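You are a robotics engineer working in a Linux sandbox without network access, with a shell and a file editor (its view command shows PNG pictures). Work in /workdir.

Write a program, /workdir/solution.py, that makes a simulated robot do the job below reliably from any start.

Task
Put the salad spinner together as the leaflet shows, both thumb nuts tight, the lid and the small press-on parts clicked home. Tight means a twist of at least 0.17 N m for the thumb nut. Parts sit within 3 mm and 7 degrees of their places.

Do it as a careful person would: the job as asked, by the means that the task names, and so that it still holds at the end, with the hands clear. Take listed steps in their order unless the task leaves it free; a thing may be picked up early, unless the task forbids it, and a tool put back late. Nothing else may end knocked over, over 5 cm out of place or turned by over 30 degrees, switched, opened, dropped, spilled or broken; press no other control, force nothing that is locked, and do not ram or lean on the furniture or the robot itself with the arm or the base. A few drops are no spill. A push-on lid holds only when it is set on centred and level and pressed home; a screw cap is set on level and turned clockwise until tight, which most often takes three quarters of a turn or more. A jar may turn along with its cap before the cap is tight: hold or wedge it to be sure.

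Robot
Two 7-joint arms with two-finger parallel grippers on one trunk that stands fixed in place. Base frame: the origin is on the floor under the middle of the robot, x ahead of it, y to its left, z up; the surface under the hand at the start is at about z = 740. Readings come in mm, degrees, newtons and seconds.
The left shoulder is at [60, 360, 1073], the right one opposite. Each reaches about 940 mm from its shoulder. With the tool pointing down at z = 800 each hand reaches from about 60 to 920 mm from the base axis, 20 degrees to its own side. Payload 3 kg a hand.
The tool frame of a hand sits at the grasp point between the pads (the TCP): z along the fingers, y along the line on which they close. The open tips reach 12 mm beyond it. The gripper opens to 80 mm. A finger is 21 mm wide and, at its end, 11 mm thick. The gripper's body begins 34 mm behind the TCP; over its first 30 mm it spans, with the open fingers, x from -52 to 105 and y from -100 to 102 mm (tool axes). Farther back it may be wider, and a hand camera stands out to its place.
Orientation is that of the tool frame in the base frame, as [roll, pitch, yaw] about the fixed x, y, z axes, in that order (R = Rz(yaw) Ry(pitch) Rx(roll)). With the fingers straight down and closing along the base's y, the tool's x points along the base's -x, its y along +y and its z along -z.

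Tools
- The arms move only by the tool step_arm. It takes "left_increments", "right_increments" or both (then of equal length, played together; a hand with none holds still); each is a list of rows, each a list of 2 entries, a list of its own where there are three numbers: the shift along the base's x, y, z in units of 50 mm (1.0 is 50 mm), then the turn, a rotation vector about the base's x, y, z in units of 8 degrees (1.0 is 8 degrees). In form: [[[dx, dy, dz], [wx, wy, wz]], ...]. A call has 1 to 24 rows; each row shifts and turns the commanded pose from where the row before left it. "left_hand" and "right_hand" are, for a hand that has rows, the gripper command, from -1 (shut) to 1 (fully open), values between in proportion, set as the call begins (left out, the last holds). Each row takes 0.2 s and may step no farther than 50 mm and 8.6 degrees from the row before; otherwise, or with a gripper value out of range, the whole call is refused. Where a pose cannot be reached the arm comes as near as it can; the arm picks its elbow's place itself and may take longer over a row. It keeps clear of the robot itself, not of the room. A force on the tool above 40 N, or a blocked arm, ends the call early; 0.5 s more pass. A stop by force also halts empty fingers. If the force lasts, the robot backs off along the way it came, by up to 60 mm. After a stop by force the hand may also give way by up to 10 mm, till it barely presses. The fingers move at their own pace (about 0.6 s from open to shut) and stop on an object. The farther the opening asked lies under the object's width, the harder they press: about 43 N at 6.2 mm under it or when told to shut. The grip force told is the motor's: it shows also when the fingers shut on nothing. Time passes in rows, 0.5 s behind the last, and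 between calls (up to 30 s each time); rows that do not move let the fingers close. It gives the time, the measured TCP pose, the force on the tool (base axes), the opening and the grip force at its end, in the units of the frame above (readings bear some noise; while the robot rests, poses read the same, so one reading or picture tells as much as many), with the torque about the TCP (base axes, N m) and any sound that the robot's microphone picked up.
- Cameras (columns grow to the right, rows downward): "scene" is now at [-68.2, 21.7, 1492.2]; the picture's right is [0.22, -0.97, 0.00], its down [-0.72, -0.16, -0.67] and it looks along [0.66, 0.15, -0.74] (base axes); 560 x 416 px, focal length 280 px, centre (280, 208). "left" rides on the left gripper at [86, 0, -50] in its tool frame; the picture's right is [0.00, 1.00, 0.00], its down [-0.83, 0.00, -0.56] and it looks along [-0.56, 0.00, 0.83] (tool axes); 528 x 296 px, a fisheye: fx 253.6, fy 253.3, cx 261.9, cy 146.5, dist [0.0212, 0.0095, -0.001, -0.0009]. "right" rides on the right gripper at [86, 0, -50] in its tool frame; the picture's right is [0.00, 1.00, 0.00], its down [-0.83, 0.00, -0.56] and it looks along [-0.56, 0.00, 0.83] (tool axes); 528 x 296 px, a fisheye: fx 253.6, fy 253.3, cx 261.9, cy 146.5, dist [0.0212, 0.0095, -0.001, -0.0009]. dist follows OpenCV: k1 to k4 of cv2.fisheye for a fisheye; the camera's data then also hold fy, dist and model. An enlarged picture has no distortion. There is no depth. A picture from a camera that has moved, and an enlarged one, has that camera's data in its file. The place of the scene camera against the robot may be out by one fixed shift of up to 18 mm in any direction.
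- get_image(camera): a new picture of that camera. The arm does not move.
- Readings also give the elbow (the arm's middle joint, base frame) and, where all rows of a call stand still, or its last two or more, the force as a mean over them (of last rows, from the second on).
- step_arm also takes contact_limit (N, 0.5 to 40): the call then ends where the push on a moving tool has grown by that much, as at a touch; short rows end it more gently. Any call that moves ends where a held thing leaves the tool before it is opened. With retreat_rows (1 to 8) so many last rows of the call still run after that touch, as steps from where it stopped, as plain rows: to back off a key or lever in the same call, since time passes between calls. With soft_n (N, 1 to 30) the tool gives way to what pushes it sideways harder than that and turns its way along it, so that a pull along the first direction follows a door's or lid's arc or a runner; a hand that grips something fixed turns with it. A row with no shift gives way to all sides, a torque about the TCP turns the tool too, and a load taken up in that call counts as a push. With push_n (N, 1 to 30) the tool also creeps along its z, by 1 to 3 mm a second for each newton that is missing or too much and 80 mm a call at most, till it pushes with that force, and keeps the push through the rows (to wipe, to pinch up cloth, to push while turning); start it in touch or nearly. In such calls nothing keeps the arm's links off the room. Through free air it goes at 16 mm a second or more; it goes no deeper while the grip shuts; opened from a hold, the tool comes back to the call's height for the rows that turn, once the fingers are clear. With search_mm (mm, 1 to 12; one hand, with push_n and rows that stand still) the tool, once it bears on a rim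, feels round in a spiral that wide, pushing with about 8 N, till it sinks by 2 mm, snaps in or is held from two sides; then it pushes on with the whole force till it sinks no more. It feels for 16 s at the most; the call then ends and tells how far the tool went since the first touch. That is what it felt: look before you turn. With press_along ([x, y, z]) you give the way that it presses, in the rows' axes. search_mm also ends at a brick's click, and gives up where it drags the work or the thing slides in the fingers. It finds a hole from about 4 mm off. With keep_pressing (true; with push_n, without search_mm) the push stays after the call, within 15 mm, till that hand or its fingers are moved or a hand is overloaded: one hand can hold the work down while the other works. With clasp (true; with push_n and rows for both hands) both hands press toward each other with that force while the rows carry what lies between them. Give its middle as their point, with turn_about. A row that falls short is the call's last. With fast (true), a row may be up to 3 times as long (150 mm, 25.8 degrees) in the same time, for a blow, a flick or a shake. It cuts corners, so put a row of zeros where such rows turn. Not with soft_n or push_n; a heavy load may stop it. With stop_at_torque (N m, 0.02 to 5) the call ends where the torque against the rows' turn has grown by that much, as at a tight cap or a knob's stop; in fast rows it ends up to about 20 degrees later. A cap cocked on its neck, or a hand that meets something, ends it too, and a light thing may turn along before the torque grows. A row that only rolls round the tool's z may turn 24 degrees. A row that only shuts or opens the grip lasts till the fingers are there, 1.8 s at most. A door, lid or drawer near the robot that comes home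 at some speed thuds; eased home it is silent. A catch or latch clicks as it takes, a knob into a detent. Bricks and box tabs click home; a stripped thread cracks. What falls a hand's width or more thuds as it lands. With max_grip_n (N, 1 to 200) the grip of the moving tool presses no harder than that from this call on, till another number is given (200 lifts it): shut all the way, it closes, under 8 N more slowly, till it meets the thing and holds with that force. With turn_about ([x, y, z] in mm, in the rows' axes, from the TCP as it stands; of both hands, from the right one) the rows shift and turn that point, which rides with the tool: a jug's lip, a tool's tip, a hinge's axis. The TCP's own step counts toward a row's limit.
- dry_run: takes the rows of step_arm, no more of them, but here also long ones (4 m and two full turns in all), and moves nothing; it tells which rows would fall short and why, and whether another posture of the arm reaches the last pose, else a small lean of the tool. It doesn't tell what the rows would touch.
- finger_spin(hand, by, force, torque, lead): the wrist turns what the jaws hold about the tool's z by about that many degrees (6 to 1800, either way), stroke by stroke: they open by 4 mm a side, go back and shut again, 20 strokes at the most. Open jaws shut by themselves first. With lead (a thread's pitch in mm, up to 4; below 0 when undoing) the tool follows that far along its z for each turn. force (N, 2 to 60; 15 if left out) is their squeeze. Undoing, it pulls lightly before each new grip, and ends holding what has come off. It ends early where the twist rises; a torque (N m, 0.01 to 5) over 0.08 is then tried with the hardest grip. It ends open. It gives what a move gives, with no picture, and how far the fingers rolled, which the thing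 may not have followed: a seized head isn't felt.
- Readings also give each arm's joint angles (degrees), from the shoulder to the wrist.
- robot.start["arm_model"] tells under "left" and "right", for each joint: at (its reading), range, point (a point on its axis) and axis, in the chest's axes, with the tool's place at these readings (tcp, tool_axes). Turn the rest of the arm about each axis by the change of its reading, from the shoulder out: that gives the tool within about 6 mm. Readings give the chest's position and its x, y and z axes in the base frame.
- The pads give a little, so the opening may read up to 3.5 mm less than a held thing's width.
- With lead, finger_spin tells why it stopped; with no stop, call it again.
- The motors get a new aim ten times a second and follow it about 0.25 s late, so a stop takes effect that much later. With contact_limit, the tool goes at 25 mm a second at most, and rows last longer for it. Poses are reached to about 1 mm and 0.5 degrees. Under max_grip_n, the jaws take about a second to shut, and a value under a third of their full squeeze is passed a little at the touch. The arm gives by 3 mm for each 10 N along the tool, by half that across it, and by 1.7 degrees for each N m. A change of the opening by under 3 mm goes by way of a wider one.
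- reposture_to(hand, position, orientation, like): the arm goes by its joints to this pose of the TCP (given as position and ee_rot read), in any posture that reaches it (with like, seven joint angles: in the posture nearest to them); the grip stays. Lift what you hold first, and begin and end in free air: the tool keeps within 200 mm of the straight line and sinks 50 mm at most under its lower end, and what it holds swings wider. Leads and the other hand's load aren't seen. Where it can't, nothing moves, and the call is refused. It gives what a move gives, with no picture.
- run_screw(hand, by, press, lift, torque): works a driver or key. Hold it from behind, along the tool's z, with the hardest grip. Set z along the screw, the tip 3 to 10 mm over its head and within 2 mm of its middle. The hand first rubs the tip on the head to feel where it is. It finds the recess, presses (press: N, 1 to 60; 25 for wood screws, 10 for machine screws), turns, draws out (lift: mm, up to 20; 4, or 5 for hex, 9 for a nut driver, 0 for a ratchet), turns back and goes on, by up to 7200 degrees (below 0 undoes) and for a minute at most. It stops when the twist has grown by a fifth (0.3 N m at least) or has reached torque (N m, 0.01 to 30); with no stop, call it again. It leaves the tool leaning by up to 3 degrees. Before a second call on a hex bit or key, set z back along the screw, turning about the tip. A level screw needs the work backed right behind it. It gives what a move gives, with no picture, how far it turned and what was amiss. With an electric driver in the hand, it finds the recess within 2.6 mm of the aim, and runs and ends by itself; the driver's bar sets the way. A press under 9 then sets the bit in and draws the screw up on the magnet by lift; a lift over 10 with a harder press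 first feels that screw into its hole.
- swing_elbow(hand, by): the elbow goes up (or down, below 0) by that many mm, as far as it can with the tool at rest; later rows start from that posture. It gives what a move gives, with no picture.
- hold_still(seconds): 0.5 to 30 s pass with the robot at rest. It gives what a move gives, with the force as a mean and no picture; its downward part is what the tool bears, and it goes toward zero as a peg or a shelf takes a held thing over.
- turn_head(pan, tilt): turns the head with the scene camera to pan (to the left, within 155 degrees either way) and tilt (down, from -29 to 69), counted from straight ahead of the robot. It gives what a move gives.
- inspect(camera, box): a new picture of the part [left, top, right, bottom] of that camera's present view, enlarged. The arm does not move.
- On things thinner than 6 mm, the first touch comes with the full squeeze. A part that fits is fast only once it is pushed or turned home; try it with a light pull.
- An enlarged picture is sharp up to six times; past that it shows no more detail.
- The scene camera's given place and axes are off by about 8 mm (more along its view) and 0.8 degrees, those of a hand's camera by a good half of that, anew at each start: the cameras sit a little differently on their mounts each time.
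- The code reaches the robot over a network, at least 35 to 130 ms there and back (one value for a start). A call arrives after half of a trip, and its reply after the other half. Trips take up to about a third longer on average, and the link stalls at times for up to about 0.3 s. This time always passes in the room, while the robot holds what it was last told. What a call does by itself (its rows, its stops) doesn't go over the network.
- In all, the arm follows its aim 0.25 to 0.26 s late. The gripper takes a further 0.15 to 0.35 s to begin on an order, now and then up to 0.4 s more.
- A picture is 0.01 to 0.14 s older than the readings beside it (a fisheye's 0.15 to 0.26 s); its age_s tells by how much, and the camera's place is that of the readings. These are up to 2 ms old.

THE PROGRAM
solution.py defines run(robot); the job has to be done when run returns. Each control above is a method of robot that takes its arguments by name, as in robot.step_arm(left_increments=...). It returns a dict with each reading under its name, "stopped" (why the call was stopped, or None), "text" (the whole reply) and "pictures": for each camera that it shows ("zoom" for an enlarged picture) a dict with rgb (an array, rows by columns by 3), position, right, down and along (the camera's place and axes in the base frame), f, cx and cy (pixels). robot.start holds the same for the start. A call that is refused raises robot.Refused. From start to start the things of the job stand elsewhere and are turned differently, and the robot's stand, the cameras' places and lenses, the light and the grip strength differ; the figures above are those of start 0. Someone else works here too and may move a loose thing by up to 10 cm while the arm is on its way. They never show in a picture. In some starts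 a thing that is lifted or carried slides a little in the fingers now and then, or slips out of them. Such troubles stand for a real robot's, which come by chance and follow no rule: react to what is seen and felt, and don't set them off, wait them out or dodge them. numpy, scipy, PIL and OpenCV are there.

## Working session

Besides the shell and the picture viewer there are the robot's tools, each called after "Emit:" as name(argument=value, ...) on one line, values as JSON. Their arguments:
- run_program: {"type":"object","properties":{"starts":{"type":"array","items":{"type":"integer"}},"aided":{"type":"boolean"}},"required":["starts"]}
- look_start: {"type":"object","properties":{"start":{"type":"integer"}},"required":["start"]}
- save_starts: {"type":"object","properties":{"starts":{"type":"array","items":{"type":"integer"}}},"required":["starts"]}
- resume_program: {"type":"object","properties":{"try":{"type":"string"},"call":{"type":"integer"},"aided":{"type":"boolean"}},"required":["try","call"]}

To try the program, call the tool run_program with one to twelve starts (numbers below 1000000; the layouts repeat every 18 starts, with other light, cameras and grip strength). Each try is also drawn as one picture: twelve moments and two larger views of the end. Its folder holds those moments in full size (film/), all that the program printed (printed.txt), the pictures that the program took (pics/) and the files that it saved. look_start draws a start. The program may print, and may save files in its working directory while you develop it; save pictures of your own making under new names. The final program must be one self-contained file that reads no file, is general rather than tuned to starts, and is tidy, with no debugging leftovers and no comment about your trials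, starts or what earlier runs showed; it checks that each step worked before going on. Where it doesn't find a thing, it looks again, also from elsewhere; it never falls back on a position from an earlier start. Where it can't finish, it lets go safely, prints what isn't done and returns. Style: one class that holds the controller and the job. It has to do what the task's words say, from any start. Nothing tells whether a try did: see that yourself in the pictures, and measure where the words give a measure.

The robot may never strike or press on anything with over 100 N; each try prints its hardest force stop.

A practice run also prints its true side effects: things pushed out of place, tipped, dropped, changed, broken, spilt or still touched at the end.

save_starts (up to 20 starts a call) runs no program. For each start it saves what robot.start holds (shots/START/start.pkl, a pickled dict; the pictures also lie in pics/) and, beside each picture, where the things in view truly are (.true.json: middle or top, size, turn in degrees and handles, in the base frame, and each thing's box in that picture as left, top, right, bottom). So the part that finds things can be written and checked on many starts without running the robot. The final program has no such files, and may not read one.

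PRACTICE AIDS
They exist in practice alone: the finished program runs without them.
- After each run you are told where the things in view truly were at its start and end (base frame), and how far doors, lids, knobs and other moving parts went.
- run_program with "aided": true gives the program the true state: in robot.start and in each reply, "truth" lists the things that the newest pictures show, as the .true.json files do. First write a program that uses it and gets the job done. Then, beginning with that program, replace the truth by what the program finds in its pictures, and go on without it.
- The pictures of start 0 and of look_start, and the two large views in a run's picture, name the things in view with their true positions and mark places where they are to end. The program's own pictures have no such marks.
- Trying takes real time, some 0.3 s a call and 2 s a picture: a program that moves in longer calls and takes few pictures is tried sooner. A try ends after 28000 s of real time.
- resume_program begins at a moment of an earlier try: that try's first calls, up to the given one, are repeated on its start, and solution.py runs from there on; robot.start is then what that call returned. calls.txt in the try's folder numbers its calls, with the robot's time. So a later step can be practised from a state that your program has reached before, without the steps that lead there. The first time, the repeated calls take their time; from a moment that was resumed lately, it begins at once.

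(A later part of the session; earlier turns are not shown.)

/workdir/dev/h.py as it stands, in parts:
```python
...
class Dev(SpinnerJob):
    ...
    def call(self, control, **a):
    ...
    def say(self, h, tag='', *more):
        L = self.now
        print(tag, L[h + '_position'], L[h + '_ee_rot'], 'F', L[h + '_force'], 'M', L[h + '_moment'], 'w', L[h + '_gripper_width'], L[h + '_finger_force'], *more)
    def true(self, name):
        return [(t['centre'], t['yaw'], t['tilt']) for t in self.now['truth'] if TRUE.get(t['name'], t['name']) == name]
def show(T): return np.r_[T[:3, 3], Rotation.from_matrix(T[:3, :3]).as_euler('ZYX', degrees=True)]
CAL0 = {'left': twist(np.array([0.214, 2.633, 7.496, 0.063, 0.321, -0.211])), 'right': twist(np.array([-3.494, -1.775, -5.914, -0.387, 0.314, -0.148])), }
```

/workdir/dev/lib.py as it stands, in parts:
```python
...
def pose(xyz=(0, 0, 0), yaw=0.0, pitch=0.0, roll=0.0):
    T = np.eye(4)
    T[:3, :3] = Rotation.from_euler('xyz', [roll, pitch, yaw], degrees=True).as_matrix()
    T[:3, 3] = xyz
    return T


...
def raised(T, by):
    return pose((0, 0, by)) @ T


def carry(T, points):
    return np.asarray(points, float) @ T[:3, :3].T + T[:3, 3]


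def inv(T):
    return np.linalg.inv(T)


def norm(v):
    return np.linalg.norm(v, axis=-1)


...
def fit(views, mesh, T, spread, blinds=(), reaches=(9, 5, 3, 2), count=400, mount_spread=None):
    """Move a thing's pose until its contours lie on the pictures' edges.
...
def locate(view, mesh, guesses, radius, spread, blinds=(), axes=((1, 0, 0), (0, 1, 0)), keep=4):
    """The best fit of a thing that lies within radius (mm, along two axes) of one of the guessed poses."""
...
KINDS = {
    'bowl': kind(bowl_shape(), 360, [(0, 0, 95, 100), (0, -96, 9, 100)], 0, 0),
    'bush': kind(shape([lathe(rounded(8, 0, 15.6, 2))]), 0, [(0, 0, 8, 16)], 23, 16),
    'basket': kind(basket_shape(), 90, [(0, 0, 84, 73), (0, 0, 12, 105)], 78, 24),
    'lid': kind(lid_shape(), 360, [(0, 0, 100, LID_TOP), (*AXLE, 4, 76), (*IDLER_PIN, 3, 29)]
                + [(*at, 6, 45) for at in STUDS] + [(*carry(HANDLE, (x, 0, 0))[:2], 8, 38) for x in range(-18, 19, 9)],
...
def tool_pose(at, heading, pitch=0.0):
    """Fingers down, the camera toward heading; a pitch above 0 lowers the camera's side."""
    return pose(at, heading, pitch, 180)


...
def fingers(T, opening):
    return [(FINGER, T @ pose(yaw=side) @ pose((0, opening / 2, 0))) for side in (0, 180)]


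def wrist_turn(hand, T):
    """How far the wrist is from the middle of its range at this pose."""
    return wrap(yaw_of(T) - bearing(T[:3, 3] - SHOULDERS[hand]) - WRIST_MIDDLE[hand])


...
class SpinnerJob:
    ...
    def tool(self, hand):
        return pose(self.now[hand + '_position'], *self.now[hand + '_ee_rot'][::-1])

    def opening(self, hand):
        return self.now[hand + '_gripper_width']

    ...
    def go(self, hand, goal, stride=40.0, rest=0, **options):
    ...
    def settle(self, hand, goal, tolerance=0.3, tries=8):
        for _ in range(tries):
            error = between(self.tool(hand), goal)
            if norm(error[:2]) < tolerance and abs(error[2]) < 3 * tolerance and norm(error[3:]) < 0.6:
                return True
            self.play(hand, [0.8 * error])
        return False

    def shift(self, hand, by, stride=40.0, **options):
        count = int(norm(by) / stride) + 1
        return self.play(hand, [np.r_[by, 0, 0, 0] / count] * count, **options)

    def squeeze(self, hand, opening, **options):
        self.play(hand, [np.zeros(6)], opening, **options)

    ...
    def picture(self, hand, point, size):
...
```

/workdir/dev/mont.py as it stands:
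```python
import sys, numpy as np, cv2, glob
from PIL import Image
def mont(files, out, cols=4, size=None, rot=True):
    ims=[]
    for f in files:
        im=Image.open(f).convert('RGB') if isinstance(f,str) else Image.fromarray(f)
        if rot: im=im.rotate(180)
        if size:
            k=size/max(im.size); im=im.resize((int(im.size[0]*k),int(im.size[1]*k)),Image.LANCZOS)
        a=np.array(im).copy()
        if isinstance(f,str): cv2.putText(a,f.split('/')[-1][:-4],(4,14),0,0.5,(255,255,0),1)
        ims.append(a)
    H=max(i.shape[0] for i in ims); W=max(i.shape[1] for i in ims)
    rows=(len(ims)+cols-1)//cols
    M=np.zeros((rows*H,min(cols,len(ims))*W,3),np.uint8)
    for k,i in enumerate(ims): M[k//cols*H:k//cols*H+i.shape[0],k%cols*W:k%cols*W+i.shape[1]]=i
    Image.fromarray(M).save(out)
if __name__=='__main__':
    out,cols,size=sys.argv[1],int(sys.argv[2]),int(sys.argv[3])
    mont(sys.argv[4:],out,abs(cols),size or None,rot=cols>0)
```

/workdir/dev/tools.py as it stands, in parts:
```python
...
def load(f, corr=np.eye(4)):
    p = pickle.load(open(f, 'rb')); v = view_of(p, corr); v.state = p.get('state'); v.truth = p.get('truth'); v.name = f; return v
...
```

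```bash
cd /workdir && cat src/b_parts.py src/c_job.py dev/h.py dev/build.py dev/e1.py dev/e2.py dev/pm.py
```

```text
# ---------------------------------------------------------------- the kit (mm; each part's origin is under its axis)

AXLE, IDLER_PIN, DRAIN, STUDS = (58.0, 0.0), (18.1, 20.7), (-35.0, -66.0), ((-52.0, 0.0), (24.0, -46.0))
LID_TOP, COVER_TOP, CRANK_ARM = 17.5, 16.5, 36.0
HANDLE = pose((-30, 60, LID_TOP), 24)
COVER_DISCS = [(*AXLE, 38), (*IDLER_PIN, 24), (*STUDS[0], 14), (*STUDS[1], 14)]


def rounded(radius, foot, top, fillet):
    return [(radius, foot), (radius, top - fillet), (radius - 0.3 * fillet, top - 0.3 * fillet), (radius - fillet, top)]


def plug(stem, stem_top, head, top):
    return shape([lathe([(stem - 1, 0), (stem, 1), (stem, stem_top), (head, stem_top), (head, top - 1.7),
                         (head - 1.7, top)])])


def gear(count, root, tip, extras=(), marks=()):
    return shape([[teeth(count, root, tip, 2.8, z) for z in (0, 9)], lathe([(root + 0.1, 0), (root + 0.1, 10)], n=48),
                  *extras], marks)


def square_shaft(side, foot, shoulder, tip, top):
    return [slab(s, s, z) for s, z in ((side, foot), (side, shoulder), (tip, top))]


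def bowl_shape():
    key = [slab(width, 7.7, z) + [0, -97.7, 0] for width, z in ((15.5, 74), (15.5, 94), (8, 100))]
    return shape([lathe([(10, 7.8), (10, 8.3)]), lathe(rounded(4, 8.3, 18, 1.5)), key],
                 [circle(94, 99.5, n=96), circle(59.6, 1.5, n=64)])


def basket_shape():
    column = [(12, 45), (12, 79.5), (9.5, 82.3), (6.2, 82.3), (6.2, 93), (5.2, 94)]
    return shape([lathe(column), square_shaft(7.8, 93, 101.3, 4.4, 104.3)],
                 [circle(80.8, 72.2, n=96), circle(84, 72.2, n=96)])


def lid_shape():
    z = LID_TOP
    solids = [lathe([(100.1, 0), (100.1, z)], n=96), lathe(rounded(4, z, z + 58, 1.5), AXLE, 20),
              lathe(rounded(3, z, z + 11, 1.2), IDLER_PIN, 16),
              [carry(HANDLE, hull([(x, y, r) for x in (-21.5, 21.5) for y in (-3, 3)], h))
               for r, h in ((4, 0), (4, 18), (2, 20))]]
    solids += [lathe([(6, z), (6, z + 14), *rounded(3, z + 14, z + 27, 1)], at, 16) for at in STUDS]
    arrow = np.array([(0, -99, z + 0.2), (11, -82.1, z + 0.2), (-11, -82.1, z + 0.2)])
    return shape(solids, [circle(6.6, z), circle(7.7, z, DRAIN), arrow])


def cover_shape():
    z = COVER_TOP
    return shape([[hull(COVER_DISCS, 0), hull(COVER_DISCS, z)], lathe([(10, z), (10, z + 11), (7.1, z + 11), (7.1, z + 1)])],
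                 [circle(11.7, z, AXLE)] + [circle(3.6, z, at) for at in STUDS])


def crank_shape():
    end = (CRANK_ARM, 0)
    return shape([lathe([(14, 0), (14, 15.8)]), [slab(22, 14, z) + [20, 0, 0] for z in (0, 7.8)],
                  lathe([(9, 0), (9, 9)], end), lathe(rounded(4, 9, 26.5, 1.3), end, 20)], [slab(15.7, 15.7, 15.8)])


def kind(mesh, period, discs, grip, width, headings=None, grip_at=(0, 0)):
    """period: the turn after which it looks the same (0: round); discs: (x, y, radius, top) that cover it;
    grip, grip_at: where the TCP holds it; width: what the fingers span; headings: of the tool, if not free."""
    return Record(mesh=mesh, period=period, discs=np.array(discs, float), grip=np.array([*grip_at, grip]), width=width,
                  headings=np.arange(0, 360, 15) if headings is None else np.array(headings),
                  height=mesh.points[:, 2].max())


KINDS = {
    'bowl': kind(bowl_shape(), 360, [(0, 0, 95, 100), (0, -96, 9, 100)], 0, 0),
    'bush': kind(shape([lathe(rounded(8, 0, 15.6, 2))]), 0, [(0, 0, 8, 16)], 23, 16),
    'basket': kind(basket_shape(), 90, [(0, 0, 84, 73), (0, 0, 12, 105)], 78, 24),
    'lid': kind(lid_shape(), 360, [(0, 0, 100, LID_TOP), (*AXLE, 4, 76), (*IDLER_PIN, 3, 29)]
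                + [(*at, 6, 45) for at in STUDS] + [(*carry(HANDLE, (x, 0, 0))[:2], 8, 38) for x in range(-18, 19, 9)],
                LID_TOP + 14.5, 14, (24, 204), HANDLE[:2, 3]),
    'large gear': kind(gear(24, 27, 32.3, [lathe([(11, 10), (11, 32.2)]), square_shaft(14.8, 32.2, 46, 11, 48.4)]),
                       90, [(0, 0, 32.5, 10), (0, 0, 11, 48.5)], 32, 22),
    'idler gear': kind(gear(12, 11.85, 17.2, marks=[circle(3.25, 10)]), 30, [(0, 0, 17.3, 10)], 14.5, 34,
                       np.arange(0, 360, 30)),
    'small gear': kind(gear(10, 9.3, 14.75, marks=[slab(9, 9, 10)]), 180, [(0, 0, 14.8, 10)], 14.5, 29,
                       np.arange(18, 360, 36)),
    'cover': kind(cover_shape(), 360, [(*d, COVER_TOP) for d in COVER_DISCS]
                  + [(x, y, r, COVER_TOP) for x, y, r in ((-26, -1, 21), (-4, -4, 30), (25, -15, 36))] + [(0, 0, 10, 28)],
                  COVER_TOP + 14, 20),
    'nut': kind(shape([lathe([(10.8, 0), (10.8, 13), (10.1, 14)])], [circle(3.3, 14)]), 0, [(0, 0, 11, 14)], 15, 22),
    'stopper': kind(plug(7.3, 9, 12, 22), 0, [(0, 0, 12, 22)], 24, 24),
    'button': kind(plug(6.6, 12, 10, 22.5), 0, [(0, 0, 10, 23)], 26, 20),
    'crank': kind(crank_shape(), 360, [(0, 0, 14, 16), (20, 0, 8, 8), (CRANK_ARM, 0, 9, 9), (CRANK_ARM, 0, 4, 27)],
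                  15.5, 28, (0, 15, 30, 150, 165, 180, 195, 210, 330, 345)),
    'grip': kind(shape([lathe(rounded(11, 0, 30, 3))]), 0, [(0, 0, 11, 30)], 22, 22),
    'cap': kind(shape([lathe(rounded(10, 0, 13, 2))]), 0, [(0, 0, 10, 13)], 14.5, 20),
}


# ---------------------------------------------------------------- the robot's hands (tool frame)

SHOULDERS = {'left': np.array([60, 360, 1073.0]), 'right': np.array([60, -360, 1073.0])}
WRIST_MIDDLE = {'left': 135, 'right': 225}
FINGER = shape([[slab(width, outer - inner, z) + [0, (inner + outer) / 2, 0] for width, inner, outer, z in
                 ((22, 12, 28, -37), (22, 6, 15, -10), (22, -0.3, 15, -9.9), (22, -0.3, 13, 12.3))]])


def tool_pose(at, heading, pitch=0.0):
    """Fingers down, the camera toward heading; a pitch above 0 lowers the camera's side."""
    return pose(at, heading, pitch, 180)


def tool_angles(T):
    return Rotation.from_matrix((T @ pose(roll=180))[:3, :3]).as_euler('ZYX', degrees=True)


def fingers(T, opening):
    return [(FINGER, T @ pose(yaw=side) @ pose((0, opening / 2, 0))) for side in (0, 180)]


def wrist_turn(hand, T):
    """How far the wrist is from the middle of its range at this pose."""
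    return wrap(yaw_of(T) - bearing(T[:3, 3] - SHOULDERS[hand]) - WRIST_MIDDLE[hand])


def stretch(hand, T):
    """The distance from the shoulder to the wrist at this pose."""
    back = SHOULDERS[hand] - (T[:3, 3] - 207 * T[:3, 2])
    along = back @ T[:3, 2]
    return np.hypot(along, norm(back - along * T[:3, 2]) - 88)


def reachable(hand, T):
    return 270 < stretch(hand, T) < 704 and abs(wrist_turn(hand, T)) < 148


class Setback(Exception):
    """A step did not work."""


class SpinnerJob:
    def __init__(self, robot):
        self.robot, self.now, self.sounds = robot, robot.start, []
        self.correction = {hand: np.eye(4) for hand in SHOULDERS}
        self.lens, self.mount = {}, {}
        for hand in SHOULDERS:
            self.lens[hand] = view_of(robot.start['pictures'][hand], np.eye(4))
            self.mount[hand] = inv(self.tool(hand)) @ self.lens[hand].given

    def call(self, control, **arguments):
        reply = getattr(self.robot, control)(**arguments)
        self.now = {**self.now, **reply}
        return reply

    def tool(self, hand):
        return pose(self.now[hand + '_position'], *self.now[hand + '_ee_rot'][::-1])

    def opening(self, hand):
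        return self.now[hand + '_gripper_width']

    def play(self, hand, steps, opening=None, **options):
        if opening is not None:
            options[hand + '_hand'] = float(np.clip(opening / 40 - 1, -1, 1))
        rows = [[list(map(float, s[:3] / 50)), list(map(float, s[3:] / 8))] for s in np.array(steps, float)]
        for first in range(0, len(rows), 24):
            if self.call('step_arm', **{hand + '_increments': rows[first:first + 24]}, **options)['stopped']:
                return False
        return True

    def go(self, hand, goal, stride=40.0, rest=0, **options):
        ends = []
        for T in (self.tool(hand), goal):
            heading = bearing(T[:3, 3] - SHOULDERS[hand]) + WRIST_MIDDLE[hand] + wrist_turn(hand, T)
            ends.append(np.r_[T[:3, 3], heading, tool_angles(T)[1:]])
        way = ends[1] - ends[0]
        count = int(max(norm(way[:3]) / stride, norm(way[3:]) / 7.5)) + 1
        poses = [pose(p[:3], *p[3:]) @ pose(roll=180) for p in np.linspace(*ends, count + 1)]
        steps = [between(a, b) for a, b in zip(poses, poses[1:])]
        return self.play(hand, steps + [np.zeros(6)] * rest, **options)

    def settle(self, hand, goal, tolerance=0.3, tries=8):
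        for _ in range(tries):
            error = between(self.tool(hand), goal)
            if norm(error[:2]) < tolerance and abs(error[2]) < 3 * tolerance and norm(error[3:]) < 0.6:
                return True
            self.play(hand, [0.8 * error])
        return False

    def shift(self, hand, by, stride=40.0, **options):
        count = int(norm(by) / stride) + 1
        return self.play(hand, [np.r_[by, 0, 0, 0] / count] * count, **options)

    def squeeze(self, hand, opening, **options):
        self.play(hand, [np.zeros(6)], opening, **options)

    def camera(self, hand, T=None):
        return (self.tool(hand) if T is None else T) @ self.mount[hand] @ self.correction[hand]

    def picture(self, hand, point, size):
        local = carry(inv(self.camera(hand)), point)
        u, v = pixels(self.lens[hand], local)
        half = float(np.clip(self.lens[hand].f[0] * np.arctan(size / 2 / norm(local)), 36, 147))
        rows, columns = self.lens[hand].rgb.shape[:2]
        u, v = np.clip(u, half, columns - half), np.clip(v, half, rows - half)
        reply = self.call('inspect', camera=hand, box=[int(u - half), int(v - half), int(u + half), int(v + half)])
        return view_of(reply['pictures']['zoom'], self.correction[hand])

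    def viewpoint(self, hand, point, distance, heading, slant, off=31.0):
        """The tool pose from which the camera sees the point from that side, slanting from the vertical."""
        T = tool_pose((0, 0, 0), heading, slant - off)
        eye = point + polar(distance * np.sin(np.radians(slant)), heading, distance * np.cos(np.radians(slant)))
        return pose(eye - carry(T, self.mount[hand][:3, 3])) @ T

import pickle, time
np.set_printoptions(precision=2, suppress=True, linewidth=200)
TRUE = {'spinner bowl': 'bowl', 'pivot bush': 'bush', 'spinner basket': 'basket', 'spinner lid': 'lid', 'gear cover': 'cover', 'thumb nut': 'nut', 'drain stopper': 'stopper', 'brake button': 'button', 'spinner crank': 'crank', 'spinner grip': 'grip', 'axle cap': 'cap', 'gear tray': 'tray'}
class Dev(SpinnerJob):
    n = 0; verbose = False
    def __init__(self, robot):
        if 'left' not in robot.start.get('pictures', {}) or 'left_position' not in robot.start:
            st = dict(robot.hold_still(seconds=0.5)); st['pictures'] = {h: robot.get_image(camera=h)['pictures'][h] for h in ('left', 'right')}
            robot.start = st
        super().__init__(robot)
    def call(self, control, **a):
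        r = super().call(control, **a); self.n += 1
        if control == 'inspect':
            p = dict(r['pictures']['zoom']); p['state'] = {k: v for k, v in self.now.items() if k not in ('pictures', 'text', 'truth', 'arm_model')}; p['truth'] = r.get('truth'); p['hand'] = a['camera']; p['corr'] = self.correction.get(a['camera'])
            pickle.dump(p, open('p%04d.pkl' % self.n, 'wb'))
        odd = {k: v for k, v in r.items() if not k.startswith(('left', 'right', 'chest', 'head', 'clock', 'text', 'truth', 'pictures', 'stopped in')) and v}
        if odd.get('stopped'): odd['stopped'] = odd['stopped'].split(';')[0]
        if odd or self.verbose:
            h = a.get('hand') or ('left' if 'left_increments' in a or control != 'step_arm' else 'right')
            self.say(h, '#%d %s' % (self.n, control), odd or '')
        return r
    def say(self, h, tag='', *more):
        L = self.now
        print(tag, L[h + '_position'], L[h + '_ee_rot'], 'F', L[h + '_force'], 'M', L[h + '_moment'], 'w', L[h + '_gripper_width'], L[h + '_finger_force'], *more)
    def true(self, name):
        return [(t['centre'], t['yaw'], t['tilt']) for t in self.now['truth'] if TRUE.get(t['name'], t['name']) == name]
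def show(T): return np.r_[T[:3, 3], Rotation.from_matrix(T[:3, :3]).as_euler('ZYX', degrees=True)]
CAL0 = {'left': twist(np.array([0.214, 2.633, 7.496, 0.063, 0.321, -0.211])), 'right': twist(np.array([-3.494, -1.775, -5.914, -0.387, 0.314, -0.148])), }
import sys, glob
src = ''.join(open(f).read() for f in sorted(glob.glob('/workdir/src/[a-z]_*.py')))
extra = ''.join(open('/workdir/dev/' + f).read() for f in sys.argv[1:])
open('/workdir/solution.py', 'w').write(src + extra)
open('/workdir/dev/lib.py', 'w').write(src)
compile(src + extra, 'solution.py', 'exec')
def run(robot):
    j = Dev(robot); j.correction = CAL0; h = 'left'
    j.go('right', tool_pose((400, -500, 1050), 180))
    B = pose((561.5, 288.5, 740), 83)
    j.go(h, tool_pose((561.5, 288.5, 900), 150), rest=2, opening=30)
    v = j.picture(h, carry(B, (0, 0, 10)), 45)
    f = locate(v, KINDS['bowl'].mesh, [B], 8, [3, 3, 0, 0, 0, 0]); B = f.pose; print('bowl', show(B), f.score, f.seen)
    j.go(h, tool_pose((*B[:2, 3], 815), 150), rest=2)
    j.verbose = True
    j.shift(h, [0, 0, -40], 2, contact_limit=3)
    j.shift(h, [0, 0, 80]); j.verbose = False
    P = pose((653.8, -65.5, 744)); K = KINDS['bush']
    j.go(h, tool_pose((653.8, -65.5, 900), 150))
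    j.go(h, tool_pose((653.8, -65.5, 820), 150), rest=2)
    v = j.picture(h, carry(P, (0, 0, 8)), 45)
    f = locate(v, K.mesh, [P], 8, [3, 3, 0, 0, 0, 0]); P = f.pose; print('bush', show(P), f.score, f.seen)
    G = tool_pose(carry(P, K.grip), 150)
    j.go(h, raised(G, 8)); j.verbose = True
    j.settle(h, G)
    j.picture(h, j.tool(h)[:3, 3] - 12 * UP, 50)
    j.squeeze(h, 0, max_grip_n=15); j.call('hold_still', seconds=1.0)
    held = inv(j.tool(h)) @ P
    j.picture(h, j.tool(h)[:3, 3] - 12 * UP, 50)
    j.shift(h, [0, 0, 130])
    j.go(h, tool_pose((*B[:2, 3], 900), 150), rest=2)
    j.go(h, tool_pose((*B[:2, 3], 830), 150), rest=2)
    v = j.picture(h, carry(B, (0, 0, 10)), 45)
    f = locate(v, KINDS['bowl'].mesh, [B], 8, [3, 3, 0, 0, 0, 0]); B = f.pose; print('bowl', show(B), f.score, f.seen)
    v = j.picture(h, j.tool(h)[:3, 3] - 12 * UP, 40)
    f = fit([v], K.mesh, j.tool(h) @ held, [1, 1, 1, 3, 3, 0], fingers(j.tool(h), j.opening(h))); print('held', show(held), show(inv(j.tool(h)) @ f.pose), f.score, f.seen)
def run(robot):
    j = Dev(robot) ; j.correction = CAL0; h = 'left'
    G = tool_pose((562, 289, 830), 150)
    for d in ([0, 0, 6, 0, 0, 0], [2, 2, 6, 1, 1, 1], [0.7, 0.7, 3, 0.3, 0.3, 0.3]):
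        d = np.array(d, float); print('d', d)
        for k in range(5):
            e = between(j.tool(h), G) * (k > 0)
            j.play(h, [d + e, np.zeros(6), -d]); print(between(G, j.tool(h)))
    print('tiny')
    for k in range(8):
        j.play(h, [[0.15 * (1 if k < 4 else -1), 0, 0, 0, 0, 0]]); print(between(G, j.tool(h)))
import sys, pickle, glob
from mont import mont
import numpy as np, cv2
from PIL import Image
run = glob.glob('/workdir/runs/%03d_*' % int(sys.argv[1]))[0]
cols, size = int(sys.argv[2]), int(sys.argv[3])
fs = [f for a in sys.argv[4:] for f in ([run + '/p%04d.pkl' % int(a)] if '-' not in a else [g for g in sorted(glob.glob(run + '/p????.pkl')) if int(a.split('-')[0]) <= int(g[-8:-4]) <= int(a.split('-')[1])])] or sorted(glob.glob(run + '/p????.pkl'))
ims = []
for f in fs:
    im = cv2.resize(np.ascontiguousarray(pickle.load(open(f, 'rb'))['rgb'][::-1, ::-1]), (size, size), interpolation=cv2.INTER_AREA)
    cv2.putText(im, f[-8:-4], (3, 14), 0, .5, (255, 255, 0), 1); ims.append(im)
mont(ims, '/workdir/v/m.png', cols, rot=False)
```

View /workdir/start0/pics/000_scene.png

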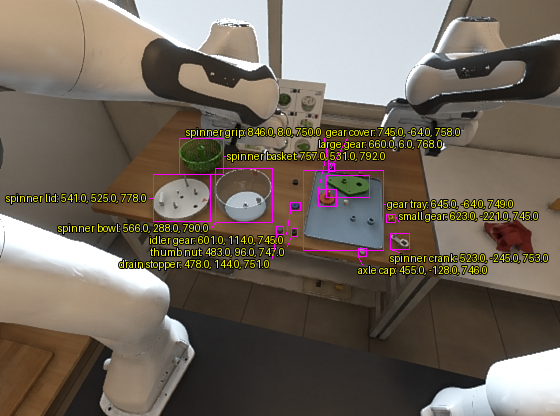

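```bash
cd /workdir && ls runs runs/008_start0 v; cat runs/008_start0/printed.txt | cut -c1-250; cat runs/008_start0/calls.txt | cut -c1-120 | tail -12; python3 -c "
import json
for t in json.load(open('shots/0/pics/000_scene.true.json')) if isinstance(json.load(open('shots/0/pics/000_scene.true.json')),list) else json.load(open('shots/0/pics/000_scene.true.json')).get('things'): print(t)
" | cut -c1-260
```

```text
runs:
002_start0
003_start0
004_start0
005_start0
006_start0
007_start0
008_start0
009_start0

runs/008_start0:
calls.txt
film
film.png
p0003.pkl
p0009.pkl
p0018.pkl
p0021.pkl
p0025.pkl
p0026.pkl
pics
printed.txt
solution.py

v:
leaf0.png
leaf1.png
leaf2.png
m.png
m2.png
scenes0.png
scenes1.png
bowl [562.34 289.45 740.    83.     0.     0.  ] 0.6530889778101785 330
#5 step_arm [564.6, 290.1, 806.4] [-179.8, 0.0, 149.6] F [0.4, 0.2, 0.3] M [0.01, 0.0, -0.05] w 30.2 0.0 {'stopped': "stopped in row 7 (left hand): the force on the tool changed by as much as was asked; the commanded pose now lies on the row's line, 
#6 step_arm [563.1, 288.9, 886.8] [-179.7, 0.1, 149.6] F [0.5, -0.2, -0.4] M [-0.01, 0.02, -0.02] w 30.2 0.1 
bush [653.42 -64.7  744.     0.     0.     0.  ] 0.864564539060942 400
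#11 step_arm [654.1, -65.4, 768.8] [179.9, -0.2, 149.8] F [-0.2, 0.1, -0.3] M [0.01, -0.01, 0.02] w 30.2 0.1 
#12 step_arm [653.8, -64.0, 767.2] [179.9, -0.1, 149.8] F [0.1, 0.0, -0.5] M [-0.02, 0.0, 0.02] w 30.2 0.0 
#13 step_arm [653.1, -65.3, 767.3] [179.9, -0.1, 150.3] F [-0.8, 0.3, -0.4] M [-0.01, -0.01, 0.02] w 30.2 0.1 
#14 step_arm [653.6, -63.7, 765.9] [-179.7, 0.2, 150.3] F [0.7, 0.6, 0.5] M [0.01, 0.01, -0.02] w 30.2 0.0 
#15 step_arm [654.3, -65.3, 767.8] [179.9, -0.1, 149.8] F [-0.1, -0.7, -0.4] M [0.04, 0.01, -0.01] w 30.2 0.0 
#16 step_arm [653.1, -64.8, 767.4] [179.9, -0.1, 149.8] F [0.3, 0.2, -0.6] M [-0.03, 0.0, -0.03] w 30.2 0.1 
#17 step_arm [653.4, -64.6, 767.0] [-179.8, 0.1, 150.2] F [0.3, -0.2, 0.1] M [0.02, 0.03, -0.04] w 30.2 0.1 
#18 inspect [653.4, -64.6, 767.0] [-179.8, 0.1, 150.2] F [0.3, -0.2, 0.1] M [0.02, 0.03, -0.04] w 30.2 0.1 
#19 step_arm [653.9, -64.5, 767.2] [-179.8, 0.1, 150.1] F [1.2, 0.5, 0.1] M [-0.01, -0.02, -0.04] w 14.8 11.9 
#20 hold_still [653.9, -64.5, 767.2] [-179.8, 0.1, 150.1] F [-0.6, 0.5, 0.7] M [-0.02, -0.02, 0.0] w 14.8 12.0 
#21 inspect [653.9, -64.5, 767.2] [-179.8, 0.1, 150.1] F [-0.6, 0.5, 0.7] M [-0.02, -0.02, 0.0] w 14.8 12.0 
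#22 step_arm [653.5, -64.0, 895.2] [-179.8, 0.0, 150.1] F [-0.1, -0.2, 0.2] M [0.04, 0.04, 0.0] w 14.8 12.3 
#23 step_arm [562.6, 287.9, 900.8] [179.9, 0.1, 150.0] F [-0.7, 0.2, 0.5] M [0.0, -0.01, 0.01] w 14.8 13.2 
#24 step_arm [562.0, 290.8, 830.3] [179.9, 0.1, 150.0] F [0.8, 0.3, -0.3] M [0.02, 0.03, 0.0] w 14.8 13.1 
#25 inspect [562.0, 290.8, 830.3] [179.9, 0.1, 150.0] F [0.8, 0.3, -0.3] M [0.02, 0.03, 0.0] w 14.8 13.1 
bowl [561.84 288.87 740.    83.     0.     0.  ] 0.5543358710865446 341
#26 inspect [562.0, 290.8, 830.3] [179.9, 0.1, 150.0] F [0.8, 0.3, -0.3] M [0.02, 0.03, 0.0] w 14.8 13.1 
held [   0.36   -0.33   23.2   150.1     0.01 -179.78] [   0.39    0.35   22.8   150.1     0.84 -179.85] 0.7606026010158973 274
15 18.5 s step_arm
16 19.3 s step_arm
17 20.1 s step_arm
18 20.2 s inspect
19 22.2 s step_arm
20 23.8 s hold_still
21 23.8 s inspect
22 25.2 s step_arm
23 28.9 s step_arm
24 30.3 s step_arm
25 30.4 s inspect
26 30.6 s inspect
{'name': 'spinner bowl', 'centre': [566.0, 288.0, 790.0], 'size': [188.0, 197.0, 100.0], 'yaw': 83.0, 'tilt': 0, 'foot_top_z': [740.0, 840.0], 'box': [215, 168, 272, 222]}
{'name': 'pivot bush', 'centre': [653.0, -65.0, 752.0], 'size': [15.0, 15.0, 16.0], 'yaw': -131.0, 'tilt': 0, 'foot_top_z': [744.0, 760.0]}
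{'name': 'spinner basket', 'centre': [757.0, 531.0, 792.0], 'size': [165.0, 165.0, 104.0], 'yaw': -91.0, 'tilt': 0, 'foot_top_z': [740.0, 844.0], 'box': [179, 138, 223, 174]}
{'name': 'small gear', 'centre': [623.0, -221.0, 745.0], 'size': [29.0, 28.0, 10.0], 'yaw': -13.0, 'tilt': 0, 'foot_top_z': [740.0, 750.0], 'box': [386, 214, 395, 222]}
{'name': 'idler gear', 'centre': [601.0, 114.0, 745.0], 'size': [34.0, 34.0, 10.0], 'yaw': 67.0, 'tilt': 0, 'foot_top_z': [740.0, 750.0], 'box': [290, 202, 300, 210]}
{'name': 'large gear', 'centre': [660.0, 6.0, 768.0], 'size': [64.0, 64.0, 48.0], 'yaw': -90.0, 'tilt': 0, 'foot_top_z': [744.0, 792.0], 'box': [318, 189, 336, 206]}
{'name': 'gear cover', 'centre': [745.0, -64.0, 758.0], 'size': [162.0, 105.0, 28.0], 'yaw': -90.0, 'tilt': 0, 'foot_top_z': [744.0, 771.0], 'box': [326, 175, 369, 197]}
{'name': 'spinner crank', 'centre': [523.0, -245.0, 753.0], 'size': [59.0, 28.0, 27.0], 'yaw': 53.0, 'tilt': 0, 'foot_top_z': [740.0, 767.0], 'box': [390, 233, 409, 249]}
{'name': 'spinner lid', 'centre': [541.0, 525.0, 778.0], 'size': [200.0, 200.0, 76.0], 'yaw': 3.0, 'tilt': 0, 'foot_top_z': [740.0, 816.0], 'box': [153, 174, 210, 221]}
{'name': 'thumb nut', 'centre': [725.0, 136.0, 747.0], 'size': [21.0, 21.0, 14.0], 'yaw': -64.0, 'tilt': 0, 'foot_top_z': [740.0, 754.0]}
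{'name': 'thumb nut', 'centre': [483.0, 96.0, 747.0], 'size': [21.0, 21.0, 14.0], 'yaw': 175.0, 'tilt': 0, 'foot_top_z': [740.0, 754.0], 'box': [291, 228, 297, 236]}
{'name': 'brake button', 'centre': [821.0, -114.0, 751.0], 'size': [20.0, 20.0, 23.0], 'yaw': 180.0, 'tilt': 0, 'foot_top_z': [740.0, 763.0]}
{'name': 'drain stopper', 'centre': [478.0, 144.0, 751.0], 'size': [24.0, 24.0, 22.0], 'yaw': 56.0, 'tilt': 0, 'foot_top_z': [740.0, 762.0], 'box': [276, 226, 283, 234]}
{'name': 'axle cap', 'centre': [455.0, -128.0, 746.0], 'size': [19.0, 19.0, 13.0], 'yaw': 134.0, 'tilt': 0, 'foot_top_z': [740.0, 753.0], 'box': [358, 248, 366, 256]}
{'name': 'spinner grip', 'centre': [846.0, 8.0, 750.0], 'size': [21.0, 22.0, 30.0], 'yaw': 94.0, 'tilt': 90, 'foot_top_z': [737.0, 764.0], 'box': [328, 163, 334, 171]}
{'name': 'gear tray', 'centre': [645.0, -64.0, 749.0], 'size': [260.0, 340.0, 18.0], 'yaw': -90.0, 'tilt': 0, 'foot_top_z': [740.0, 758.0], 'box': [303, 170, 383, 250]}
```

```bash
cd /workdir && cat > dev/e3.py <<'EOF'
def run(robot):
    j = Dev(robot); j.correction = CAL0; h = 'left'
    B = pose((561.9, 288.9, 740), 83)
    held = inv(tool_pose((0,0,0),150)) @ pose((0,0,-23)); held[:3,3] = [0.39, 0.35, 22.8]
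    G = tool_pose((0, 0, 0), 150); G[:3, 3] = B[:3, 3] + [0, 0, 68] - G[:3, :3] @ [0.39, 0.35, 0]
    j.verbose = True
    j.go(h, G, 10, rest=2)
    print(j.settle(h, G, 0.4, 12), show(G))
    j.picture(h, carry(B, (0, 0, 28)), 70)
    r = j.call('step_arm', left_increments=[[[0,0,0],[0,0,0]]]*3, left_hand=-0.3)
    print(r['text']); print(r.keys())
    j.picture(h, carry(B, (0, 0, 16)), 45)
    print(j.true('bush'), j.true('bowl'))
EOF
python3 dev/build.py h.py e3.py
```

```text
(no output)
```

Emit:
resume_program(try="008_start0", call=26, aided=true)

```text
start 0: the program ran to its end; ended at 35 s after 8 calls; force stops 0; side effects: none; picture: runs/010_start0/film.png
truly, at the start (base frame, mm): spinner bowl middle [566.0, 288.0, 790.0], turned 83.0 degrees; pivot bush middle [653.0, -65.0, 752.0], turned -131.0 degrees; spinner basket middle [757.0, 531.0, 792.0], turned -91.0 degrees; small gear middle [623.0, -221.0, 745.0], turned -13.0 degrees; idler gear middle [601.0, 114.0, 745.0], turned 67.0 degrees; large gear middle [660.0, 6.0, 768.0], turned -90.0 degrees; gear cover middle [745.0, -64.0, 758.0], turned -90.0 degrees; spinner crank middle [523.0, -245.0, 753.0], turned 53.0 degrees; spinner lid middle [541.0, 525.0, 778.0], turned 3.0 degrees; thumb nut middle [725.0, 136.0, 747.0], turned -64.0 degrees; thumb nut middle [483.0, 96.0, 747.0], turned 175.0 degrees; brake button middle [821.0, -114.0, 751.0], turned 180.0 degrees; drain stopper middle [478.0, 144.0, 751.0], turned 56.0 degrees; axle cap middle [455.0, -128.0, 746.0], turned 134.0 degrees; spinner grip middle [846.0, 8.0, 750.0], turned 94.0 degrees; gear tray middle [645.0, -64.0, 749.0], turned -90.0 degrees
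truly, at the end (base frame, mm): spinner bowl middle [566.0, 288.0, 790.0], turned 83.0 degrees; pivot bush middle [562.0, 289.0, 756.0], turned -132.0 degrees; spinner basket middle [757.0, 531.0, 792.0], turned -91.0 degrees; small gear middle [623.0, -221.0, 745.0], turned -13.0 degrees; idler gear middle [601.0, 114.0, 745.0], turned 67.0 degrees; large gear middle [660.0, 6.0, 768.0], turned -90.0 degrees; gear cover middle [745.0, -64.0, 758.0], turned -90.0 degrees; spinner crank middle [523.0, -245.0, 753.0], turned 53.0 degrees; spinner lid middle [541.0, 525.0, 778.0], turned 3.0 degrees; thumb nut middle [725.0, 136.0, 747.0], turned -64.0 degrees; thumb nut middle [483.0, 96.0, 747.0], turned 175.0 degrees; brake button middle [821.0, -114.0, 751.0], turned 180.0 degrees; drain stopper middle [478.0, 144.0, 751.0], turned 56.0 degrees; axle cap middle [455.0, -128.0, 746.0], turned 134.0 degrees; spinner grip middle [846.0, 8.0, 750.0], turned 94.0 degrees; gear tray middle [645.0, -64.0, 749.0], turned -90.0 degrees
#1 step_arm [562.6, 288.7, 808.3] [-179.9, -0.2, 150.0] F [0.3, -0.2, 0.1] M [-0.02, 0.01, 0.02] w 15.1 12.4 
#2 step_arm [562.0, 288.6, 806.9] [-179.9, -0.3, 150.0] F [0.0, 0.0, 0.1] M [-0.02, 0.02, -0.02] w 15.1 12.9 
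True [562.06 288.4  808.   150.     0.   180.  ]
#3 inspect [562.0, 288.6, 806.9] [-179.9, -0.3, 150.0] F [0.0, 0.0, 0.1] M [-0.02, 0.02, -0.02] w 15.1 12.9 
#4 step_arm [562.0, 288.6, 807.6] [179.8, 0.1, 150.0] F [-1.0, 0.5, -0.3] M [0.02, -0.01, 0.0] w 28.0 0.0 
clock: 35.1
left_position: [562.0, 288.6, 807.6]
left_ee_rot: [179.8, 0.1, 150.0]
left_force: [-1.0, 0.5, -0.3]
left_mean force: [0.17, -0.05, 0.04]
left_moment: [0.02, -0.01, 0.0]
left_gripper_width: 28.0
left_finger_force: 0.0
left_joint angles: [5.7, 21.7, 2.1, 135.5, -2.4, 22.7, -20.1]
left_elbow: [250.2, 335.3, 1334.6]
right_position: [398.3, -501.6, 1048.9]
right_ee_rot: [180.0, 0.0, -180.0]
right_force: [0.1, 0.8, 1.1]
right_mean force: [0.12, 0.04, -0.09]
right_moment: [-0.01, 0.0, 0.01]
right_gripper_width: 79.7
right_finger_force: 0.1
right_joint angles: [-6.0, -32.1, -16.1, 152.3, -9.9, 59.2, -14.6]
right_elbow: [-43.8, -372.6, 1382.7]
left joints allow a turn about the tool's z of: [230.0, -180.0]
chest position: [0.0, 0.1, 1072.9]
chest axes: [[1.0, 0.0, 0.0], [0.0, 1.0, 0.0], [0.0, 0.0, 1.0]]
head pan, tilt: [12.8, 47.7]
dict_keys(['stopped', 'text', 'clock', 'left_position', 'left_ee_rot', 'left_force', 'left_mean force', 'left_moment', 'left_gripper_width', 'left_finger_force', 'left_joint angles', 'left_elbow', 'right_position', 'right_ee_rot', 'right_force', 'right_mean force', 'right_moment', 'right_gripper_width', 'right_finger_force', 'right_joint angles', 'right_elbow', "left joints allow a turn about the tool's z of", 'chest position', 'chest axes', 'head pan, tilt', 'truth', 'pictures'])
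#5 inspect [562.0, 288.6, 807.6] [179.8, 0.1, 150.0] F [-1.0, 0.5, -0.3] M [0.02, -0.01, 0.0] w 28.0 0.0 
[([562.0, 289.0, 756.0], -132.0, 0)] [([566.0, 288.0, 790.0], 83.0, 0)]
```

```bash
cd /workdir && cat > dev/e3.py <<'EOF'
def run(robot):
    j = Dev(robot); j.correction = CAL0; h = 'left'
    B = pose((561.9, 288.9, 740), 83)
    G = tool_pose((0, 0, 0), 150); G[:3, 3] = B[:3, 3] + [1.5, 0, 68] - G[:3, :3] @ [0.39, 0.35, 0]
    j.go(h, G, 10, rest=2)
    print(j.settle(h, G, 0.3, 20), show(G), show(j.tool(h)))
    r = j.call('step_arm', left_increments=[[[0,0,0],[0,0,0]]]*3, left_hand=-0.3)
    j.picture(h, carry(B, (0, 0, 16)), 45)
    print(j.true('bush'), j.true('bowl'))
EOF
python3 dev/build.py h.py e3.py; cd dev; python3 pm.py 10 2 500
```

```text
(no output)
```

Emit:
resume_program(try="008_start0", call=26, aided=true)

```text
start 0: the program ran to its end; ended at 41 s after 14 calls; force stops 0; side effects: none; picture: runs/011_start0/film.png
truly, at the start (base frame, mm): spinner bowl middle [566.0, 288.0, 790.0], turned 83.0 degrees; pivot bush middle [653.0, -65.0, 752.0], turned -131.0 degrees; spinner basket middle [757.0, 531.0, 792.0], turned -91.0 degrees; small gear middle [623.0, -221.0, 745.0], turned -13.0 degrees; idler gear middle [601.0, 114.0, 745.0], turned 67.0 degrees; large gear middle [660.0, 6.0, 768.0], turned -90.0 degrees; gear cover middle [745.0, -64.0, 758.0], turned -90.0 degrees; spinner crank middle [523.0, -245.0, 753.0], turned 53.0 degrees; spinner lid middle [541.0, 525.0, 778.0], turned 3.0 degrees; thumb nut middle [725.0, 136.0, 747.0], turned -64.0 degrees; thumb nut middle [483.0, 96.0, 747.0], turned 175.0 degrees; brake button middle [821.0, -114.0, 751.0], turned 180.0 degrees; drain stopper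 middle [478.0, 144.0, 751.0], turned 56.0 degrees; axle cap middle [455.0, -128.0, 746.0], turned 134.0 degrees; spinner grip middle [846.0, 8.0, 750.0], turned 94.0 degrees; gear tray middle [645.0, -64.0, 749.0], turned -90.0 degrees
truly, at the end (base frame, mm): spinner bowl middle [566.0, 288.0, 790.0], turned 83.0 degrees; pivot bush middle [562.0, 289.0, 756.0], turned -128.0 degrees; spinner basket middle [757.0, 531.0, 792.0], turned -91.0 degrees; small gear middle [623.0, -221.0, 745.0], turned -13.0 degrees; idler gear middle [601.0, 114.0, 745.0], turned 67.0 degrees; large gear middle [660.0, 6.0, 768.0], turned -90.0 degrees; gear cover middle [745.0, -64.0, 758.0], turned -90.0 degrees; spinner crank middle [523.0, -245.0, 753.0], turned 53.0 degrees; spinner lid middle [541.0, 525.0, 778.0], turned 3.0 degrees; thumb nut middle [725.0, 136.0, 747.0], turned -64.0 degrees; thumb nut middle [483.0, 96.0, 747.0], turned 175.0 degrees; brake button middle [821.0, -114.0, 751.0], turned 180.0 degrees; drain stopper middle [478.0, 144.0, 751.0], turned 56.0 degrees; axle cap middle [455.0, -128.0, 746.0], turned 134.0 degrees; spinner grip middle [846.0, 8.0, 750.0], turned 94.0 degrees; gear tray middle [645.0, -64.0, 749.0], turned -90.0 degrees
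True [563.56 288.4  808.   150.     0.   180.  ] [ 563.4  288.2  808.1  149.9   -0.2 -179.9]
[([562.0, 289.0, 756.0], -128.0, 0)] [([566.0, 288.0, 790.0], 83.0, 0)]
```

View /workdir/v/m.png

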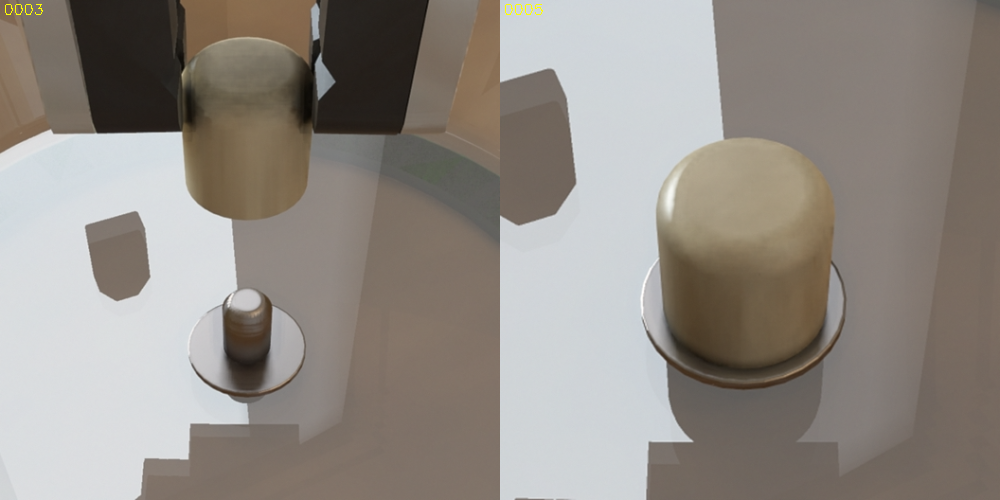

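```bash
cd /workdir && sed -i 's/\[1.5, 0, 68\]/[0, 2.5, 68]/' dev/e3.py && python3 dev/build.py h.py e3.py
```

```text
(no output)
```

Emit:
resume_program(try="008_start0", call=26, aided=true)

```text
start 0: the program ran to its end; ended at 41 s after 14 calls; force stops 0; side effects: none; picture: runs/012_start0/film.png
truly, at the start (base frame, mm): spinner bowl middle [566.0, 288.0, 790.0], turned 83.0 degrees; pivot bush middle [653.0, -65.0, 752.0], turned -131.0 degrees; spinner basket middle [757.0, 531.0, 792.0], turned -91.0 degrees; small gear middle [623.0, -221.0, 745.0], turned -13.0 degrees; idler gear middle [601.0, 114.0, 745.0], turned 67.0 degrees; large gear middle [660.0, 6.0, 768.0], turned -90.0 degrees; gear cover middle [745.0, -64.0, 758.0], turned -90.0 degrees; spinner crank middle [523.0, -245.0, 753.0], turned 53.0 degrees; spinner lid middle [541.0, 525.0, 778.0], turned 3.0 degrees; thumb nut middle [725.0, 136.0, 747.0], turned -64.0 degrees; thumb nut middle [483.0, 96.0, 747.0], turned 175.0 degrees; brake button middle [821.0, -114.0, 751.0], turned 180.0 degrees; drain stopper middle [478.0, 144.0, 751.0], turned 56.0 degrees; axle cap middle [455.0, -128.0, 746.0], turned 134.0 degrees; spinner grip middle [846.0, 8.0, 750.0], turned 94.0 degrees; gear tray middle [645.0, -64.0, 749.0], turned -90.0 degrees
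truly, at the end (base frame, mm): spinner bowl middle [566.0, 288.0, 790.0], turned 83.0 degrees; pivot bush middle [563.0, 295.0, 761.0], turned -159.0 degrees; spinner basket middle [757.0, 531.0, 792.0], turned -91.0 degrees; small gear middle [623.0, -221.0, 745.0], turned -13.0 degrees; idler gear middle [601.0, 114.0, 745.0], turned 67.0 degrees; large gear middle [660.0, 6.0, 768.0], turned -90.0 degrees; gear cover middle [745.0, -64.0, 758.0], turned -90.0 degrees; spinner crank middle [523.0, -245.0, 753.0], turned 53.0 degrees; spinner lid middle [541.0, 525.0, 778.0], turned 3.0 degrees; thumb nut middle [725.0, 136.0, 747.0], turned -64.0 degrees; thumb nut middle [483.0, 96.0, 747.0], turned 175.0 degrees; brake button middle [821.0, -114.0, 751.0], turned 180.0 degrees; drain stopper middle [478.0, 144.0, 751.0], turned 56.0 degrees; axle cap middle [455.0, -128.0, 746.0], turned 134.0 degrees; spinner grip middle [846.0, 8.0, 750.0], turned 94.0 degrees; gear tray middle [645.0, -64.0, 749.0], turned -90.0 degrees
True [562.06 290.9  808.   150.     0.   180.  ] [562.2 290.8 808.1 150.    0.1 179.8]
[([563.0, 295.0, 761.0], -159.0, 49)] [([566.0, 288.0, 790.0], 83.0, 0)]
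```

```bash
cd /workdir
cat > dev/x.py <<'EOF'
def look(j, h, name, P, size=None, radius=6, spread=(3, 3, 0, 0, 0, 5), blinds=(), at=None, tag=''):
    K = KINDS[name]
    size = size or 2 * norm(K.mesh.points[:, :2]).max() + 30
    v = j.picture(h, carry(P, (0, 0, K.height / 2) if at is None else at), size)
    f = locate(v, K.mesh, [P], radius, list(spread), list(blinds) + fingers(j.tool(h), j.opening(h)))
    print(tag, name, show(f.pose), round(f.score, 2), f.seen, 'true', j.true(name))
    return f.pose
def pick(j, h, name, P, heading, force=30, size=None, at=None, spread=(3, 3, 0, 0, 0, 5), grip=None):
    K = KINDS[name]; grip = K.grip if grip is None else np.array(grip, float)
    G = tool_pose(carry(P, grip), heading)
    T = j.tool(h); T[2, 3] = 960; j.go(h, T)
    A = G.copy(); A[2, 3] = 960
    j.go(h, A, opening=min(80, K.width + 20))
    j.go(h, raised(G, K.height - grip[2] + 45), rest=2)
    P = look(j, h, name, P, size, at=at, spread=spread)
    G = tool_pose(carry(P, grip), heading)
    j.go(h, raised(G, 6), 25); j.settle(h, G, 0.7, 4)
    j.squeeze(h, 0, max_grip_n=force); j.call('hold_still', seconds=0.5)
    j.say(h, 'gripped')
    held = inv(j.tool(h)) @ P
    j.shift(h, [0, 0, 30]); j.call('hold_still', seconds=0.5); j.say(h, 'lifted')
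    return held
def inhand(j, h, name, held, size=None, at=None):
    K = KINDS[name]; P = j.tool(h) @ held
    v = j.picture(h, carry(P, (0, 0, K.height / 2) if at is None else at), size or 2 * norm(K.mesh.points[:, :2]).max() + 20)
    f = fit([v], K.mesh, P, [1, 1, 0.5, 2, 2, 3 if K.period else 0], fingers(j.tool(h), j.opening(h)))
    print('held', name, show(P), show(f.pose), round(f.score, 2), f.seen, j.true(name))
    return inv(j.tool(h)) @ f.pose
def over(j, h, G, z=980):
    T = j.tool(h); T[2, 3] = z; j.go(h, T); A = G.copy(); A[2, 3] = z; j.go(h, A, rest=2)
def down(j, h, by, limit=4):
    r = j.shift(h, [0, 0, -by], 2.5, contact_limit=limit); j.say(h, 'down', r); return r
def push(j, h, n, rows=6, **o):
    r = j.call('step_arm', **{h + '_increments': [[[0, 0, 0], [0, 0, 0]]] * rows}, push_n=n, **o); j.say(h, 'push', [l for l in r['text'].split('\n') if not l.startswith(('left', 'right', 'chest', 'head'))]); return r
EOF
cat > dev/e4.py <<'EOF'
def run(robot):
    j = Dev(robot); j.correction = CAL0; h = 'left'
    B = pose((561.9, 288.9, 740), 83)
    held = pick(j, h, 'basket', pose((757, 531, 740), -91), 180, size=70, at=(0, 0, 90))
    G = pose((561.9, 288.9, 751), -97) @ inv(held)
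    over(j, h, G, 960)
    held = inhand(j, h, 'basket', held, 170, (0, 0, 60))
    G = pose((561.9, 288.9, 751), -97) @ inv(held); print(show(G))
    j.go(h, raised(G, 20), 25); j.settle(h, raised(G, 18), 0.6, 4)
    j.picture(h, carry(B, (0, 0, 60)), 200)
    down(j, h, 24)
    push(j, h, 8)
    print(j.true('basket'))
    j.squeeze(h, 50); j.shift(h, [0, 0, 80]); j.call('hold_still', seconds=0.5)
    look(j, h, 'basket', pose((561.9, 288.9, 751), -97), 70, at=(0, 0, 90), spread=(3, 3, 3, 3, 3, 5))
    L = pose((541, 525, 740), 3)
    held = pick(j, h, 'lid', L, 3 + 24 + 180, 60, size=220)
    G = raised(B, 86) @ inv(held); print(show(G), wrist_turn(h, G))
    over(j, h, G, 930)
    held = inhand(j, h, 'lid', held, 220)
EOF
python3 dev/build.py h.py x.py e4.py; cat runs/010_start0/calls.txt | tail -9
```

```text
26 29.7 s inspect
27 30.8 s hold_still
28 30.9 s get_image
29 31.0 s get_image
30 32.7 s step_arm
31 33.5 s step_arm
32 33.5 s inspect
33 35.1 s step_arm
34 35.2 s inspect
```

```bash
cd /workdir && sed -i 's/3 + 24 + 180, 60/3 + 24, 60/' dev/e4.py && python3 dev/build.py h.py x.py e4.py
```

```text
(no output)
```

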